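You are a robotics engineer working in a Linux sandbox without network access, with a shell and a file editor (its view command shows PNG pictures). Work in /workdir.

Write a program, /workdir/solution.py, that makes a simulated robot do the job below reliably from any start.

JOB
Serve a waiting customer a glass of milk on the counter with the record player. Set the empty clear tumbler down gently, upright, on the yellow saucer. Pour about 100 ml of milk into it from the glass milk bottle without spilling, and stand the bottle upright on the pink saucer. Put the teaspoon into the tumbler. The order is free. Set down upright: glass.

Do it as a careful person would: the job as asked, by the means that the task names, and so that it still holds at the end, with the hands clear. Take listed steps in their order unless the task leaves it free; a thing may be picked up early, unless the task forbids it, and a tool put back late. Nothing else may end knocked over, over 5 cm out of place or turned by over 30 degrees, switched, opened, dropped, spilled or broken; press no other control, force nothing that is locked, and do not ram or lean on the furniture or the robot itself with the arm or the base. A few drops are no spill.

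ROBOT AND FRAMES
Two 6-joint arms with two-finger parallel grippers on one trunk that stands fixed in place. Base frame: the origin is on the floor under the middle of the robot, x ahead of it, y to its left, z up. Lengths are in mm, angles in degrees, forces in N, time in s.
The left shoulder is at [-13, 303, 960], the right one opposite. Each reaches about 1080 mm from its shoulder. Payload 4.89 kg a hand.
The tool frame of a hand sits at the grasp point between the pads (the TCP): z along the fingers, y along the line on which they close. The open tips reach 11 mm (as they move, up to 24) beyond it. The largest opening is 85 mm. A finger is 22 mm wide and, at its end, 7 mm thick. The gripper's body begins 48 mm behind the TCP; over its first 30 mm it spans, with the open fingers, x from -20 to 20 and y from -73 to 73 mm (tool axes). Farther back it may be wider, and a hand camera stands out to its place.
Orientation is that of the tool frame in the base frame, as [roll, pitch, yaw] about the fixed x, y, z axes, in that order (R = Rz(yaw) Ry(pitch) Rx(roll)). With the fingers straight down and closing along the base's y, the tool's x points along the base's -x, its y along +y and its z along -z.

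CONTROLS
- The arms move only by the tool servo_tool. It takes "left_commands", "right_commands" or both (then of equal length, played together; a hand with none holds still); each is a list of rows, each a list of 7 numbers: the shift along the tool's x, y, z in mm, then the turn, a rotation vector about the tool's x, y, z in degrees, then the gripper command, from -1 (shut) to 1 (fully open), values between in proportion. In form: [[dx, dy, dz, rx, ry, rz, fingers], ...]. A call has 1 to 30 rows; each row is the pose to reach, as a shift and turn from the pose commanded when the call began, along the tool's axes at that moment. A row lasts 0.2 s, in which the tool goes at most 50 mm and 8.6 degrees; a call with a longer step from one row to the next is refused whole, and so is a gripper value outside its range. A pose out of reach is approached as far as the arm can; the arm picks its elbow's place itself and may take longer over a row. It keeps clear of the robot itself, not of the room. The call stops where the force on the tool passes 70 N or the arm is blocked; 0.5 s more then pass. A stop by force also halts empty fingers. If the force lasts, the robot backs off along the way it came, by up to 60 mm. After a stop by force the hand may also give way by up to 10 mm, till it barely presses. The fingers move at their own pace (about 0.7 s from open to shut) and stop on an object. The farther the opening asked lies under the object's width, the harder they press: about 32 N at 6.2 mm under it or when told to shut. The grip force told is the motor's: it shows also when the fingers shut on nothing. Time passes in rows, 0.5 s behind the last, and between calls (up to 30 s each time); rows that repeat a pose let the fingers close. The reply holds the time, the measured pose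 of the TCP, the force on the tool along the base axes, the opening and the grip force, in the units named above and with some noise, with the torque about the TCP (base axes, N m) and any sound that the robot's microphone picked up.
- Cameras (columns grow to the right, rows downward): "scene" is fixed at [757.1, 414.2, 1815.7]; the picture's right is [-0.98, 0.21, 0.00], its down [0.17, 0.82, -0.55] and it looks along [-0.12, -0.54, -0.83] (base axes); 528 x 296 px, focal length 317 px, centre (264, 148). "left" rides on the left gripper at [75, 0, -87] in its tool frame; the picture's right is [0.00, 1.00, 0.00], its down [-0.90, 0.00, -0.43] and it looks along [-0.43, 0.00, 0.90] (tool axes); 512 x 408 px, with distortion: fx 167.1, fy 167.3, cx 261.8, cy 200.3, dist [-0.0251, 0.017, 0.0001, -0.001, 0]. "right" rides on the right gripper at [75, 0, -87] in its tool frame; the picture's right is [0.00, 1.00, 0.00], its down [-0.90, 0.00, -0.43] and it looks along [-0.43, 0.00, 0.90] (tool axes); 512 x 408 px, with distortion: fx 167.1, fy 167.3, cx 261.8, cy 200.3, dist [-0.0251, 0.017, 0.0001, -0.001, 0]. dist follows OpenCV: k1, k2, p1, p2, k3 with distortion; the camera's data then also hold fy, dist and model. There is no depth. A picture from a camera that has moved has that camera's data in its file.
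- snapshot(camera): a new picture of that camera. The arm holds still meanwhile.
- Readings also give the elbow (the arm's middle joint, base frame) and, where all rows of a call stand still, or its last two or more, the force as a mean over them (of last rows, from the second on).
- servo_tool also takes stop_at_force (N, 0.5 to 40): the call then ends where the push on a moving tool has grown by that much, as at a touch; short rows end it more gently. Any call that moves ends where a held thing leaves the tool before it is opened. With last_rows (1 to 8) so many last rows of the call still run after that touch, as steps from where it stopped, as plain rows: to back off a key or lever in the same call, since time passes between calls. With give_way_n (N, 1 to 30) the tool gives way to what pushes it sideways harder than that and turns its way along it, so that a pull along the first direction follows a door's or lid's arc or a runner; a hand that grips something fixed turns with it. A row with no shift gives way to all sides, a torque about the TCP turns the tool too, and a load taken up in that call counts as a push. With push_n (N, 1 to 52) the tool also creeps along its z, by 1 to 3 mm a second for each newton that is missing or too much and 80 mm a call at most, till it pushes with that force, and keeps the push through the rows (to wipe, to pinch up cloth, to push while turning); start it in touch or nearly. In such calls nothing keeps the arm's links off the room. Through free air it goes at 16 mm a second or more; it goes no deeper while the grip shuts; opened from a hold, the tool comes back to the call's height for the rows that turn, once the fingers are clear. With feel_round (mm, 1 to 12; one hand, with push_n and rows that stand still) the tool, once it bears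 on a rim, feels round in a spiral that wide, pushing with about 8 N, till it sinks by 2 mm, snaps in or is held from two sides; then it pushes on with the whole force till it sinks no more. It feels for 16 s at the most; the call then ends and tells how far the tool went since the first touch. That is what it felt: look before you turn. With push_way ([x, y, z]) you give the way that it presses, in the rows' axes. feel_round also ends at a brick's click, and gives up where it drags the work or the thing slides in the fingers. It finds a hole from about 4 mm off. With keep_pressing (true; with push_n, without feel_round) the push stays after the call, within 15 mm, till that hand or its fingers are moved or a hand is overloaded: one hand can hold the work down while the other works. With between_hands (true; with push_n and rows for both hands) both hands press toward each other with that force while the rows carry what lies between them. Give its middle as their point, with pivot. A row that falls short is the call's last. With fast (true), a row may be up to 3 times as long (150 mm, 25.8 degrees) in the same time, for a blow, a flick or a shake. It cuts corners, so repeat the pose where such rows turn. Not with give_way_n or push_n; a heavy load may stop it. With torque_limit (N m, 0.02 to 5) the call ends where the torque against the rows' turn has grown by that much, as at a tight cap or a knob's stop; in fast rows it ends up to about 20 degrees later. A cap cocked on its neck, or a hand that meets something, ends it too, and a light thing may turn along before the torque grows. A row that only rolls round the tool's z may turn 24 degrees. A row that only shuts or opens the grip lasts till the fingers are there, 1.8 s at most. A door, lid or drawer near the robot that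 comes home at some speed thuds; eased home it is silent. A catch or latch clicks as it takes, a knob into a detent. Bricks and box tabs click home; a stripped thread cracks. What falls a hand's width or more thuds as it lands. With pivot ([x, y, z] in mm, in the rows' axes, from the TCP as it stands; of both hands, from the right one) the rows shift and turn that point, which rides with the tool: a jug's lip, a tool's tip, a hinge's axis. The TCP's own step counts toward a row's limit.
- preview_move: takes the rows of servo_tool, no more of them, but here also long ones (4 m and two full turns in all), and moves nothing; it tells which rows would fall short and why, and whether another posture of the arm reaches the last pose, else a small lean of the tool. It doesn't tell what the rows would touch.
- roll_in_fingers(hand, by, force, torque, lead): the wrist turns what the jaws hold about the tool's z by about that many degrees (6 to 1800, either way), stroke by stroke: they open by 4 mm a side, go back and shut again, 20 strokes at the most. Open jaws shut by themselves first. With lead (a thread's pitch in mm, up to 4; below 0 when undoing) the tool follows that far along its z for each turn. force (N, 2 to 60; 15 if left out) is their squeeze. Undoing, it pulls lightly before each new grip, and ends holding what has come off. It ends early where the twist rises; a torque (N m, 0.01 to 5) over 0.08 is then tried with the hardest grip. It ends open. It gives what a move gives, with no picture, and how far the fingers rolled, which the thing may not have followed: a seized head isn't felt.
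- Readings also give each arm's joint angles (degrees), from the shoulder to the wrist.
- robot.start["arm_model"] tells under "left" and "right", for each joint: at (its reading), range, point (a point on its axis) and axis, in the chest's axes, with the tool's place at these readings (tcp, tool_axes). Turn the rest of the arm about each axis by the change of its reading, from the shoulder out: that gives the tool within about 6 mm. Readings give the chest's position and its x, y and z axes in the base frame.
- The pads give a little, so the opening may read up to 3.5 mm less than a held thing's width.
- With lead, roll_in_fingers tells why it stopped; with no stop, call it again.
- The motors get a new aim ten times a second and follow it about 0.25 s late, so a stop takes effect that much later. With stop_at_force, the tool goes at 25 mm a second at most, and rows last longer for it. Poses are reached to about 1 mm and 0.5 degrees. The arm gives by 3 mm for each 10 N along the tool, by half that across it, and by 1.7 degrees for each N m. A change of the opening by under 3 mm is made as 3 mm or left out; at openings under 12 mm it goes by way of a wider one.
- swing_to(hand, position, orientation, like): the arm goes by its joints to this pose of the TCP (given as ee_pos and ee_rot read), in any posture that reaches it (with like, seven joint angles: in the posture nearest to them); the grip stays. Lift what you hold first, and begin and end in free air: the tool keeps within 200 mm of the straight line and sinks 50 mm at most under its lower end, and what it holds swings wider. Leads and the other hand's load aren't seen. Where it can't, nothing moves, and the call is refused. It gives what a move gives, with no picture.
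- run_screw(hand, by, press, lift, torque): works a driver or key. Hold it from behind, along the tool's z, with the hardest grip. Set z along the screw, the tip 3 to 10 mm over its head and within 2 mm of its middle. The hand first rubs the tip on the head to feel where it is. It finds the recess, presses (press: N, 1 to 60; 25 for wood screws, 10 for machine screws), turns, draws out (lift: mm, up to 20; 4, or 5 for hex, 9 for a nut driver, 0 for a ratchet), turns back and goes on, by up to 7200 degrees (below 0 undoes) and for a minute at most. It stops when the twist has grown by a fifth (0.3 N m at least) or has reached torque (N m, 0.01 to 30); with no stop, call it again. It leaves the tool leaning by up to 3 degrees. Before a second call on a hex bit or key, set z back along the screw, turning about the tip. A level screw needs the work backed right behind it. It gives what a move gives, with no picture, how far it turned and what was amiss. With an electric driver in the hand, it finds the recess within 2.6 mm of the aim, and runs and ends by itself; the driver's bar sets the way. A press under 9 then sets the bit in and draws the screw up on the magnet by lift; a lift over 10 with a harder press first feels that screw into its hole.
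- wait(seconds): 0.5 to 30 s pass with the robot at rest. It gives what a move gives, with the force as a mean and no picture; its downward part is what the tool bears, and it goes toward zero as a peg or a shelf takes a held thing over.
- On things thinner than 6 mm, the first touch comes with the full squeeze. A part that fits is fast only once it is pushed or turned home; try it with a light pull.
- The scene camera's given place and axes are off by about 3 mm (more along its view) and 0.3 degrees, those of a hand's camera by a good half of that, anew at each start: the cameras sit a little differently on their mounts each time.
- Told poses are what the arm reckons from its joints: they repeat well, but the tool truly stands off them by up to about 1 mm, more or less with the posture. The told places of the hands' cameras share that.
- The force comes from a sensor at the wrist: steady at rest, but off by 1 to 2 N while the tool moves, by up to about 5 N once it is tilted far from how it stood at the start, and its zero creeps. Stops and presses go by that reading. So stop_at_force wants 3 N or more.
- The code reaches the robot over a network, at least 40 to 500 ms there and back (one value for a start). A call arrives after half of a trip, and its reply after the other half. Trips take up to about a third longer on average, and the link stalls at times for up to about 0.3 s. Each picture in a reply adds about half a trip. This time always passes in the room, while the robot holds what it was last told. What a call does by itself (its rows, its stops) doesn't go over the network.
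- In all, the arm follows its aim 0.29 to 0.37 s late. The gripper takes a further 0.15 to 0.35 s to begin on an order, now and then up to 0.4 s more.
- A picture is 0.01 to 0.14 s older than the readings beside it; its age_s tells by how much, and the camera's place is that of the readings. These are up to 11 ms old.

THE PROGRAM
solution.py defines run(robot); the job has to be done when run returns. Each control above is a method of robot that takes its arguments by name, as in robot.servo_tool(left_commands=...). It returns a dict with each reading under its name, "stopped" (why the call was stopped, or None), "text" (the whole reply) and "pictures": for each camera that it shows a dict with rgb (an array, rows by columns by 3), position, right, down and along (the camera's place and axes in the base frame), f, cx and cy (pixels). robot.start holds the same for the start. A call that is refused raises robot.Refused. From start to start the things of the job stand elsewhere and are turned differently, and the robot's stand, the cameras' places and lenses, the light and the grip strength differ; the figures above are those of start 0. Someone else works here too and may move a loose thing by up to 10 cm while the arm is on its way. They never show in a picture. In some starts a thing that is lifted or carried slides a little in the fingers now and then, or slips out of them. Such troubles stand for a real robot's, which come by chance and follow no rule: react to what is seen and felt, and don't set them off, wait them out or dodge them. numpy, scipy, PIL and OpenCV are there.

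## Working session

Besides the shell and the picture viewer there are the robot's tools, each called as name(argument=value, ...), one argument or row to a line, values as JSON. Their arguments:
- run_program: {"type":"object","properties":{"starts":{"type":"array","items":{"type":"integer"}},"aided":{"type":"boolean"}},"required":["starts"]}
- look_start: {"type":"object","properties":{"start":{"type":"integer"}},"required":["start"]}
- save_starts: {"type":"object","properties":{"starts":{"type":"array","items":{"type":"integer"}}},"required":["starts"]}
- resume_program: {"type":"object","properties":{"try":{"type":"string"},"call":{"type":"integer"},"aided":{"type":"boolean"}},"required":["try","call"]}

Start 0 reads:
clock: 0.0
left_ee_pos: [382.8, 63.1, 1261.6]
left_ee_rot: [180.0, 0.0, 180.0]
left_force: [0.0, 0.0, 0.0]
left_moment: [0.0, 0.0, 0.0]
left_grip_width: 85.2
left_grasp_force: 0.0
left_joint angles: [31.7, -1.5, 0.0, 73.9, 72.3, 90.0, 31.7]
left_elbow: [46.9, 419.9, 1385.0]
right_ee_pos: [399.7, -255.4, 1285.9]
right_ee_rot: [180.0, 0.0, -180.0]
right_force: [0.0, 0.0, 0.0]
right_moment: [0.0, 0.0, 0.0]
right_grip_width: 85.2
right_grasp_force: 0.0
right_joint angles: [5.1, -14.5, 0.0, 81.0, 66.5, 90.0, 5.1]
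right_elbow: [-47.0, -421.9, 1371.0]
chest position: [-0.1, 0.1, 959.9]
chest axes: [[1.0, 0.0, 0.0], [0.0, 1.0, 0.0], [0.0, 0.0, 1.0]]
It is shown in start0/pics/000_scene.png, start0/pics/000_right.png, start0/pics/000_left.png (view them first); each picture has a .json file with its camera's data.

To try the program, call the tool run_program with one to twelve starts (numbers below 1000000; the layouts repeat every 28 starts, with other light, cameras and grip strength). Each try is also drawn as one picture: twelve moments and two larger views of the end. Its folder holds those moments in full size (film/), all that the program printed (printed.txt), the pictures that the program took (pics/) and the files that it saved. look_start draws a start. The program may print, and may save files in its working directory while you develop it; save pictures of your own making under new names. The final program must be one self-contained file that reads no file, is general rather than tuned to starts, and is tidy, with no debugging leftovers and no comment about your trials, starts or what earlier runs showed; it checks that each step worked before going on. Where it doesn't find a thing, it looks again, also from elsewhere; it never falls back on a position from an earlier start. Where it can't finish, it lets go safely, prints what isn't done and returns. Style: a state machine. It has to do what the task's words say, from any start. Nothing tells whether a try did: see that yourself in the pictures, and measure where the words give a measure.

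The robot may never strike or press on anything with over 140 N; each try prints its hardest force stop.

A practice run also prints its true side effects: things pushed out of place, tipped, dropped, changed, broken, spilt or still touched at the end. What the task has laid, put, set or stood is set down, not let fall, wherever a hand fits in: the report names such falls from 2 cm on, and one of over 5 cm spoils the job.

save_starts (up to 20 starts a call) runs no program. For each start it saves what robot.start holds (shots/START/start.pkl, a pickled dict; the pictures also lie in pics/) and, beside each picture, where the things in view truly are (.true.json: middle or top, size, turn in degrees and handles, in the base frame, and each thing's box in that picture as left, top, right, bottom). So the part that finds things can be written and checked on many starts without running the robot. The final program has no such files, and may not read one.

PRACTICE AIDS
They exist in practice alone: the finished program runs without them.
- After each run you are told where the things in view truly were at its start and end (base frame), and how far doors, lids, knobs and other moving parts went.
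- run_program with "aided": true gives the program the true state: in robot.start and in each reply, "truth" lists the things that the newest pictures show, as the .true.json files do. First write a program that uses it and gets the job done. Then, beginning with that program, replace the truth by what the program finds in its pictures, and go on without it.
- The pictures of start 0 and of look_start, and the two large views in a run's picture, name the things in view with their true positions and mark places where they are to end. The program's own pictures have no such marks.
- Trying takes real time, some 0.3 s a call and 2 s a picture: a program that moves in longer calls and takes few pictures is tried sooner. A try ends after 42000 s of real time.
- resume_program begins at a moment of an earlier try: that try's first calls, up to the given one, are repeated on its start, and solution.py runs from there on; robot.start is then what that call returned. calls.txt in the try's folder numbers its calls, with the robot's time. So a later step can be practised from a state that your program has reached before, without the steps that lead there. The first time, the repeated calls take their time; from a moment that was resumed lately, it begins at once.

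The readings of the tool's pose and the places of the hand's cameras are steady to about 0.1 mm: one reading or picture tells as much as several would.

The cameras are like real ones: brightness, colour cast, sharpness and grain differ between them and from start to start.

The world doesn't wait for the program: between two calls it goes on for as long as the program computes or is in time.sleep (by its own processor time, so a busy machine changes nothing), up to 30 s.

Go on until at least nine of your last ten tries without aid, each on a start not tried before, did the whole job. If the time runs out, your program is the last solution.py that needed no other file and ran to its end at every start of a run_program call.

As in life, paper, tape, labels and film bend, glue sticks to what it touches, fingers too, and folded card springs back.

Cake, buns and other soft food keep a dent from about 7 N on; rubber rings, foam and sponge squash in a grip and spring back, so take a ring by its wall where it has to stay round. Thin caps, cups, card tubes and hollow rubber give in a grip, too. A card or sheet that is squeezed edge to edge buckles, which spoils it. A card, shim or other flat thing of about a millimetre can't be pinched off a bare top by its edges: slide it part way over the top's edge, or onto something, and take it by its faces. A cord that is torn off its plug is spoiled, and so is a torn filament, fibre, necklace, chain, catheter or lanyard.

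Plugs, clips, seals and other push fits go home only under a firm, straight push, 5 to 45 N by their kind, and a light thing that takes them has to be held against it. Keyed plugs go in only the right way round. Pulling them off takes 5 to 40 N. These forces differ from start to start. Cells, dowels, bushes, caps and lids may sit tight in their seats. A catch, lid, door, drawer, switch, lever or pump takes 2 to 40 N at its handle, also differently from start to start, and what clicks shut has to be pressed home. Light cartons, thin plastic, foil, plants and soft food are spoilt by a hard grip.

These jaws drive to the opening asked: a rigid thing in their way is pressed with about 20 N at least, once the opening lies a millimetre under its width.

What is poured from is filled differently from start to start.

```bash
cd /workdir; ls -laR . | head -50; cat start0/pics/*.json; nproc; free -g; python3 -c "import cv2, scipy, numpy; print(cv2.__version__, scipy.__version__, numpy.__version__)"
```

```text
.:
total 16
drwxr-xr-x  4 agent agent 4096 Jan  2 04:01 .
drwxr-xr-x 22 root  root  4096 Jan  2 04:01 ..
drwxr-xr-x  2 agent agent 4096 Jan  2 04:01 pics
drwxr-xr-x  3 agent agent 4096 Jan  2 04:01 start0

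./pics:
total 8
drwxr-xr-x 2 agent agent 4096 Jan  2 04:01 .
drwxr-xr-x 4 agent agent 4096 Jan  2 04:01 ..

./start0:
total 12
drwxr-xr-x 3 agent agent 4096 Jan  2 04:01 .
drwxr-xr-x 4 agent agent 4096 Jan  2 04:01 ..
drwxr-xr-x 2 agent agent 4096 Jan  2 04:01 pics

./start0/pics:
total 736
drwxr-xr-x 2 agent agent   4096 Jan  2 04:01 .
drwxr-xr-x 3 agent agent   4096 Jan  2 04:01 ..
-rw-r--r-- 1 agent agent    269 Jan  1  1970 000_left.json
-rw-r--r-- 1 agent agent 248261 Jan  1  1970 000_left.png
-rw-r--r-- 1 agent agent    269 Jan  1  1970 000_right.json
-rw-r--r-- 1 agent agent 259395 Jan  1  1970 000_right.png
-rw-r--r-- 1 agent agent    196 Jan  1  1970 000_scene.json
-rw-r--r-- 1 agent agent 220865 Jan  1  1970 000_scene.png
{"position": [307.9, 63.5, 1348.6], "right": [0.0006, 1.0, -0.0003], "down": [0.903, -0.0004, 0.4296], "along": [0.4296, -0.0005, -0.903], "f": 167.1, "cx": 261.8, "cy": 200.3, "fy": 167.3, "dist": [-0.0251, 0.017, 0.0001, -0.001, 0], "model": "radial", "age_s": 0.017}{"position": [324.6, -255.8, 1373.8], "right": [0.0002, 1.0, -0.0004], "down": [0.9028, 0.0, 0.4302], "along": [0.4302, -0.0004, -0.9028], "f": 167.1, "cx": 261.8, "cy": 200.3, "fy": 167.3, "dist": [-0.0251, 0.017, 0.0001, -0.001, 0], "model": "radial", "age_s": 0.015}{"position": [757.1, 414.2, 1815.7], "right": [-0.9779, 0.2088, 0.0], "down": [0.1741, 0.8154, -0.5521], "along": [-0.1153, -0.5399, -0.8338], "f": 316.7, "cx": 264.0, "cy": 148.0, "age_s": 0.043}2
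               total        used        free      shared  buff/cache   available
Mem:               3           0           3           0           0           3
Swap:              0           0           0
4.12.0 1.16.1 2.3.5
```

View /workdir/start0/pics/000_scene.png

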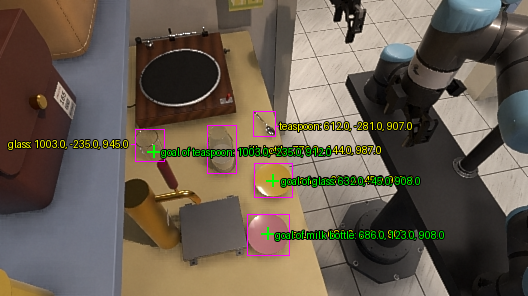

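View /workdir/start0/pics/000_right.png

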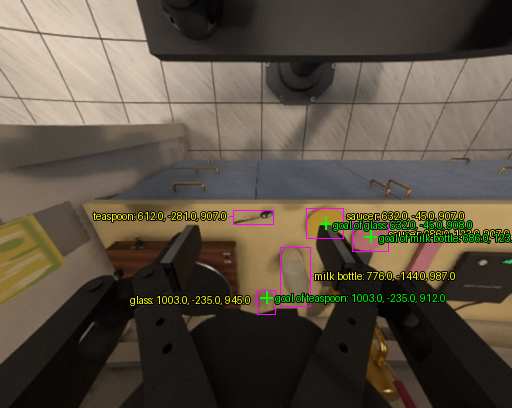

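View /workdir/start0/pics/000_left.png

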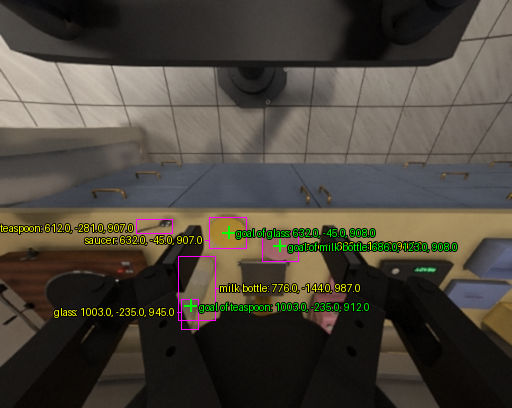

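save_starts(
  starts=[0,1,2,3,4,5,6,7,8,9,10,11,12,13,14,15,16,17,18,19],
)

```text
shots/0: start.pkl, pics/000_scene.true.json, pics/000_right.true.json, pics/000_left.true.json
shots/1: start.pkl, pics/000_scene.true.json, pics/000_right.true.json, pics/000_left.true.json
shots/2: start.pkl, pics/000_scene.true.json, pics/000_right.true.json, pics/000_left.true.json
shots/3: start.pkl, pics/000_scene.true.json, pics/000_right.true.json, pics/000_left.true.json
shots/4: start.pkl, pics/000_scene.true.json, pics/000_right.true.json, pics/000_left.true.json
shots/5: start.pkl, pics/000_scene.true.json, pics/000_right.true.json, pics/000_left.true.json
shots/6: start.pkl, pics/000_scene.true.json, pics/000_right.true.json, pics/000_left.true.json
shots/7: start.pkl, pics/000_scene.true.json, pics/000_right.true.json, pics/000_left.true.json
shots/8: start.pkl, pics/000_scene.true.json, pics/000_right.true.json, pics/000_left.true.json
shots/9: start.pkl, pics/000_scene.true.json, pics/000_right.true.json, pics/000_left.true.json
shots/10: start.pkl, pics/000_scene.true.json, pics/000_right.true.json, pics/000_left.true.json
shots/11: start.pkl, pics/000_scene.true.json, pics/000_right.true.json, pics/000_left.true.json
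shots/12: start.pkl, pics/000_scene.true.json, pics/000_right.true.json, pics/000_left.true.json
shots/13: start.pkl, pics/000_scene.true.json, pics/000_right.true.json, pics/000_left.true.json
shots/14: start.pkl, pics/000_scene.true.json, pics/000_right.true.json, pics/000_left.true.json
shots/15: start.pkl, pics/000_scene.true.json, pics/000_right.true.json, pics/000_left.true.json
shots/16: start.pkl, pics/000_scene.true.json, pics/000_right.true.json, pics/000_left.true.json
shots/17: start.pkl, pics/000_scene.true.json, pics/000_right.true.json, pics/000_left.true.json
shots/18: start.pkl, pics/000_scene.true.json, pics/000_right.true.json, pics/000_left.true.json
shots/19: start.pkl, pics/000_scene.true.json, pics/000_right.true.json, pics/000_left.true.json
```

save_starts(
  starts=[20,21,22,23,24,25,26,27,28,29,30,31,32,33,34,35,36,37,38,39],
)

```text
shots/20: start.pkl, pics/000_scene.true.json, pics/000_right.true.json, pics/000_left.true.json
shots/21: start.pkl, pics/000_scene.true.json, pics/000_right.true.json, pics/000_left.true.json
shots/22: start.pkl, pics/000_scene.true.json, pics/000_right.true.json, pics/000_left.true.json
shots/23: start.pkl, pics/000_scene.true.json, pics/000_right.true.json, pics/000_left.true.json
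shots/24: start.pkl, pics/000_scene.true.json, pics/000_right.true.json, pics/000_left.true.json
shots/25: start.pkl, pics/000_scene.true.json, pics/000_right.true.json, pics/000_left.true.json
shots/26: start.pkl, pics/000_scene.true.json, pics/000_right.true.json, pics/000_left.true.json
shots/27: start.pkl, pics/000_scene.true.json, pics/000_right.true.json, pics/000_left.true.json
shots/28: start.pkl, pics/000_scene.true.json, pics/000_right.true.json, pics/000_left.true.json
shots/29: start.pkl, pics/000_scene.true.json, pics/000_right.true.json, pics/000_left.true.json
shots/30: start.pkl, pics/000_scene.true.json, pics/000_right.true.json, pics/000_left.true.json
shots/31: start.pkl, pics/000_scene.true.json, pics/000_right.true.json, pics/000_left.true.json
shots/32: start.pkl, pics/000_scene.true.json, pics/000_right.true.json, pics/000_left.true.json
shots/33: start.pkl, pics/000_scene.true.json, pics/000_right.true.json, pics/000_left.true.json
shots/34: start.pkl, pics/000_scene.true.json, pics/000_right.true.json, pics/000_left.true.json
shots/35: start.pkl, pics/000_scene.true.json, pics/000_right.true.json, pics/000_left.true.json
shots/36: start.pkl, pics/000_scene.true.json, pics/000_right.true.json, pics/000_left.true.json
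shots/37: start.pkl, pics/000_scene.true.json, pics/000_right.true.json, pics/000_left.true.json
shots/38: start.pkl, pics/000_scene.true.json, pics/000_right.true.json, pics/000_left.true.json
shots/39: start.pkl, pics/000_scene.true.json, pics/000_right.true.json, pics/000_left.true.json
```

```bash
cd /workdir; ls shots/0/pics; cat shots/0/pics/000_scene.true.json; echo; cat shots/0/pics/000_left.true.json; python3 -c "
import pickle
d=pickle.load(open('shots/0/start.pkl','rb'))
for k,v in d.items():
    if k=='pictures':
        for c,p in v.items(): print(c,{a:(b if a!='rgb' else b.shape) for a,b in p.items()})
    else: print(k,':',v)
"
```

```text
000_left.json
000_left.png
000_left.true.json
000_right.json
000_right.png
000_right.true.json
000_scene.json
000_scene.png
000_scene.true.json
{"time_s": 0.0, "things": [{"name": "glass", "centre": [1003.0, -235.0, 945.0], "size": [72.0, 70.0, 90.0], "yaw": -122.0, "tilt": 0, "foot_top_z": [900.0, 990.0], "box": [135, 129, 164, 161]}, {"name": "saucer", "centre": [632.0, -45.0, 907.0], "size": [120.0, 120.0, 14.0], "yaw": -163.0, "tilt": 0, "foot_top_z": [900.0, 914.0], "box": [254, 163, 292, 197]}, {"name": "milk bottle", "centre": [776.0, -144.0, 987.0], "size": [80.0, 78.0, 175.0], "yaw": -19.0, "tilt": 0, "foot_top_z": [900.0, 1075.0], "box": [207, 125, 236, 173]}, {"name": "saucer", "centre": [686.0, 123.0, 907.0], "size": [120.0, 120.0, 14.0], "yaw": -108.0, "tilt": 0, "foot_top_z": [900.0, 914.0], "box": [247, 214, 289, 255]}, {"name": "teaspoon", "centre": [612.0, -281.0, 907.0], "size": [140.0, 29.0, 14.0], "yaw": 109.0, "tilt": 0, "foot_top_z": [900.0, 914.0], "handles": [[619.0, -299.0, 907.0]], "box": [253, 111, 275, 136]}]}
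{"time_s": 0.0, "things": [{"name": "glass", "centre": [1003.0, -235.0, 945.0], "size": [72.0, 70.0, 90.0], "yaw": -122.0, "tilt": 0, "foot_top_z": [900.0, 990.0], "box": [181, 299, 198, 329]}, {"name": "saucer", "centre": [632.0, -45.0, 907.0], "size": [120.0, 120.0, 14.0], "yaw": -163.0, "tilt": 0, "foot_top_z": [900.0, 914.0], "box": [209, 217, 246, 248]}, {"name": "milk bottle", "centre": [776.0, -144.0, 987.0], "size": [80.0, 78.0, 175.0], "yaw": -19.0, "tilt": 0, "foot_top_z": [900.0, 1075.0], "box": [178, 256, 215, 320]}, {"name": "saucer", "centre": [686.0, 123.0, 907.0], "size": [120.0, 120.0, 14.0], "yaw": -108.0, "tilt": 0, "foot_top_z": [900.0, 914.0], "box": [262, 231, 298, 261]}, {"name": "teaspoon", "centre": [612.0, -281.0, 907.0], "size": [140.0, 29.0, 14.0], "yaw": 109.0, "tilt": 0, "foot_top_z": [900.0, 914.0], "handles": [[619.0, -299.0, 907.0]], "box": [136, 219, 172, 233]}]}stopped : None
text : clock: 0.0
left_ee_pos: [382.8, 63.1, 1261.6]
left_ee_rot: [180.0, 0.0, 180.0]
left_force: [0.0, 0.0, 0.0]
left_moment: [0.0, 0.0, 0.0]
left_grip_width: 85.2
left_grasp_force: 0.0
left_joint angles: [31.7, -1.5, 0.0, 73.9, 72.3, 90.0, 31.7]
left_elbow: [46.9, 419.9, 1385.0]
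right_ee_pos: [399.7, -255.4, 1285.9]
right_ee_rot: [180.0, 0.0, -180.0]
right_force: [0.0, 0.0, 0.0]
right_moment: [0.0, 0.0, 0.0]
right_grip_width: 85.2
right_grasp_force: 0.0
right_joint angles: [5.1, -14.5, 0.0, 81.0, 66.5, 90.0, 5.1]
right_elbow: [-47.0, -421.9, 1371.0]
chest position: [-0.1, 0.1, 959.9]
chest axes: [[1.0, 0.0, 0.0], [0.0, 1.0, 0.0], [0.0, 0.0, 1.0]]
clock : 0.0
left_ee_pos : [382.8, 63.1, 1261.6]
left_ee_rot : [180.0, 0.0, 180.0]
left_force : [0.0, 0.0, 0.0]
left_moment : [0.0, 0.0, 0.0]
left_grip_width : 85.2
left_grasp_force : 0.0
left_joint angles : [31.7, -1.5, 0.0, 73.9, 72.3, 90.0, 31.7]
left_elbow : [46.9, 419.9, 1385.0]
right_ee_pos : [399.7, -255.4, 1285.9]
right_ee_rot : [180.0, 0.0, -180.0]
right_force : [0.0, 0.0, 0.0]
right_moment : [0.0, 0.0, 0.0]
right_grip_width : 85.2
right_grasp_force : 0.0
right_joint angles : [5.1, -14.5, 0.0, 81.0, 66.5, 90.0, 5.1]
right_elbow : [-47.0, -421.9, 1371.0]
chest position : [-0.1, 0.1, 959.9]
chest axes : [[1.0, 0.0, 0.0], [0.0, 1.0, 0.0], [0.0, 0.0, 1.0]]
scene {'position': array([ 757.1,  414.2, 1815.7]), 'right': array([-0.9779,  0.2088,  0.    ]), 'down': array([ 0.1741,  0.8154, -0.5521]), 'along': array([-0.1153, -0.5399, -0.8338]), 'f': 316.7, 'cx': 264.0, 'cy': 148.0, 'age_s': 0.043, 'rgb': (296, 528, 3)}
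right {'position': array([ 324.6, -255.8, 1373.8]), 'right': array([ 2.e-04,  1.e+00, -4.e-04]), 'down': array([0.9028, 0.    , 0.4302]), 'along': array([ 4.302e-01, -4.000e-04, -9.028e-01]), 'f': 167.1, 'cx': 261.8, 'cy': 200.3, 'fy': 167.3, 'dist': array([-0.0251,  0.017 ,  0.0001, -0.001 ,  0.    ]), 'model': 'radial', 'age_s': 0.015, 'rgb': (408, 512, 3)}
left {'position': array([ 307.9,   63.5, 1348.6]), 'right': array([ 6.e-04,  1.e+00, -3.e-04]), 'down': array([ 9.030e-01, -4.000e-04,  4.296e-01]), 'along': array([ 4.296e-01, -5.000e-04, -9.030e-01]), 'f': 167.1, 'cx': 261.8, 'cy': 200.3, 'fy': 167.3, 'dist': array([-0.0251,  0.017 ,  0.0001, -0.001 ,  0.    ]), 'model': 'radial', 'age_s': 0.017, 'rgb': (408, 512, 3)}
arm_model : {'left': {'at': [31.7, -1.52, 0.0, 73.87, 72.32, 89.99, 31.68], 'range': [[-170.0, 170.0], [-95.0, 112.0], [0.0, 0.0], [2.0, 164.0], [-66.0, 273.0], [-170.0, 170.0], [-175.0, 175.0]], 'point': [[60.0, 420.0, 0.0], [-12.5, 302.6, 0.0], [-12.5, 302.6, 0.0], [46.8, 420.0, 424.9], [364.6, 223.6, 543.7], [297.8, 115.6, 543.7], [382.8, 63.0, 443.7]], 'axis': [[0.0, 0.0, -1.0], [0.5255, 0.8508, 0.0], [0.0, 0.0, 0.0], [0.5255, 0.8508, 0.0], [-0.5255, -0.8508, 0.0], [0.8508, -0.5255, -0.0004], [0.0005, -0.0001, 1.0]], 'slides': [False, False, False, False, False, False, False], 'tcp': [382.8, 63.1, 301.6], 'tool_axes': [[-1.0, 0.0004, 0.0005], [0.0004, 1.0, 0.0001], [-0.0005, 0.0001, -1.0]]}, 'right': {'at': [5.06, -14.5, 0.0, 80.98, 66.49, 90.0, 5.07], 'range': [[-170.0, 170.0], [-95.0, 112.0], [0.0, 0.0], [2.0, 164.0], [-66.0, 273.0], [-170.0, 170.0], [-175.0, 175.0]], 'point': [[60.0, -420.0, 0.0], [47.8, -282.5, 0.0], [47.8, -282.5, 0.0], [-46.6, -422.4, 411.5], [311.4, -390.7, 567.9], [300.2, -264.2, 567.9], [399.9, -255.4, 467.9]], 'axis': [[0.0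, 0.0, 1.0], [-0.0882, 0.9961, 0.0], [0.0, 0.0, 0.0], [-0.0882, 0.9961, 0.0], [0.0882, -0.9961, 0.0], [-0.9961, -0.0882, -0.0001], [0.0001, 0.0001, -1.0]], 'slides': [False, False, False, False, False, False, False], 'tcp': [399.9, -255.4, 325.8], 'tool_axes': [[-1.0, 0.0002, -0.0001], [0.0002, 1.0, 0.0001], [0.0001, 0.0001, -1.0]]}}
```

```bash
cd /workdir; mkdir -p dev; cat > dev/summ.py <<'E'
import pickle, json, numpy as np, cv2
ims=[]
for s in range(40):
    d=pickle.load(open(f'shots/{s}/start.pkl','rb'))
    th={}
    for c in ['scene','left','right']:
        for t in json.load(open(f'shots/{s}/pics/000_{c}.true.json'))['things']:
            th.setdefault((t['name'],tuple(t['centre'])),(t,[]))[1].append(c[0])
    p=d['pictures']['scene']
    print(s,'cam',p['position'],p['along'],p['f'],p['rgb'].shape,'L',d['left_ee_pos'],d['left_ee_rot'],'R',d['right_ee_pos'],d['right_ee_rot'], d['chest position'])
    for k,(t,c) in sorted(th.items()): print('    ',t['name'],t['centre'],t['size'],t['yaw'],t['foot_top_z'],''.join(c))
E
python3 dev/summ.py
```

```text
0 cam [ 757.1  414.2 1815.7] [-0.1153 -0.5399 -0.8338] 316.7 (296, 528, 3) L [382.8, 63.1, 1261.6] [180.0, 0.0, 180.0] R [399.7, -255.4, 1285.9] [180.0, 0.0, -180.0] [-0.1, 0.1, 959.9]
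     glass [1003.0, -235.0, 945.0] [72.0, 70.0, 90.0] -122.0 [900.0, 990.0] slr
     milk bottle [776.0, -144.0, 987.0] [80.0, 78.0, 175.0] -19.0 [900.0, 1075.0] slr
     saucer [632.0, -45.0, 907.0] [120.0, 120.0, 14.0] -163.0 [900.0, 914.0] slr
     saucer [686.0, 123.0, 907.0] [120.0, 120.0, 14.0] -108.0 [900.0, 914.0] slr
     teaspoon [612.0, -281.0, 907.0] [140.0, 29.0, 14.0] 109.0 [900.0, 914.0] slr
1 cam [ 397.8  628.3 1570. ] [ 0.3091 -0.7811 -0.5425] 320.9 (296, 528, 3) L [373.7, 107.0, 1277.5] [180.0, -0.1, -179.8] R [447.2, -338.2, 1264.2] [179.9, 0.1, -179.9] [0.0, 0.0, 960.0]
     glass [969.0, -247.0, 945.0] [72.0, 70.0, 90.0] 11.0 [900.0, 990.0] slr
     milk bottle [1084.0, -249.0, 987.0] [80.0, 78.0, 175.0] 19.0 [900.0, 1075.0] slrTraceback (most recent call last):
  File "/workdir/dev/summ.py", line 11, in <module>
    for k,(t,c) in sorted(th.items()): print('    ',t['name'],t['centre'],t['size'],t['yaw'],t['foot_top_z'],''.join(c))
                                                                          ~^^^^^^^^
KeyError: 'size'
```

```bash
cd /workdir; cat > dev/mont.py <<'E'
import pickle, json, numpy as np, cv2,sys
for k in range(3):
    ims=[]
    for s in range(k*12,k*12+12):
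        d=pickle.load(open(f'shots/{s}/start.pkl','rb'))
        im=d['pictures']['scene']['rgb'][:,:,::-1].copy()
        im=cv2.resize(im,(528,296))
        cv2.putText(im,str(s),(5,20),0,0.7,(0,255,0),2)
        ims.append(im)
    cv2.imwrite(f'dev/m{k}.png',np.vstack([np.hstack(ims[i*3:i*3+3]) for i in range(4)]))
E
python3 dev/mont.py
```

```text
(no output)
```

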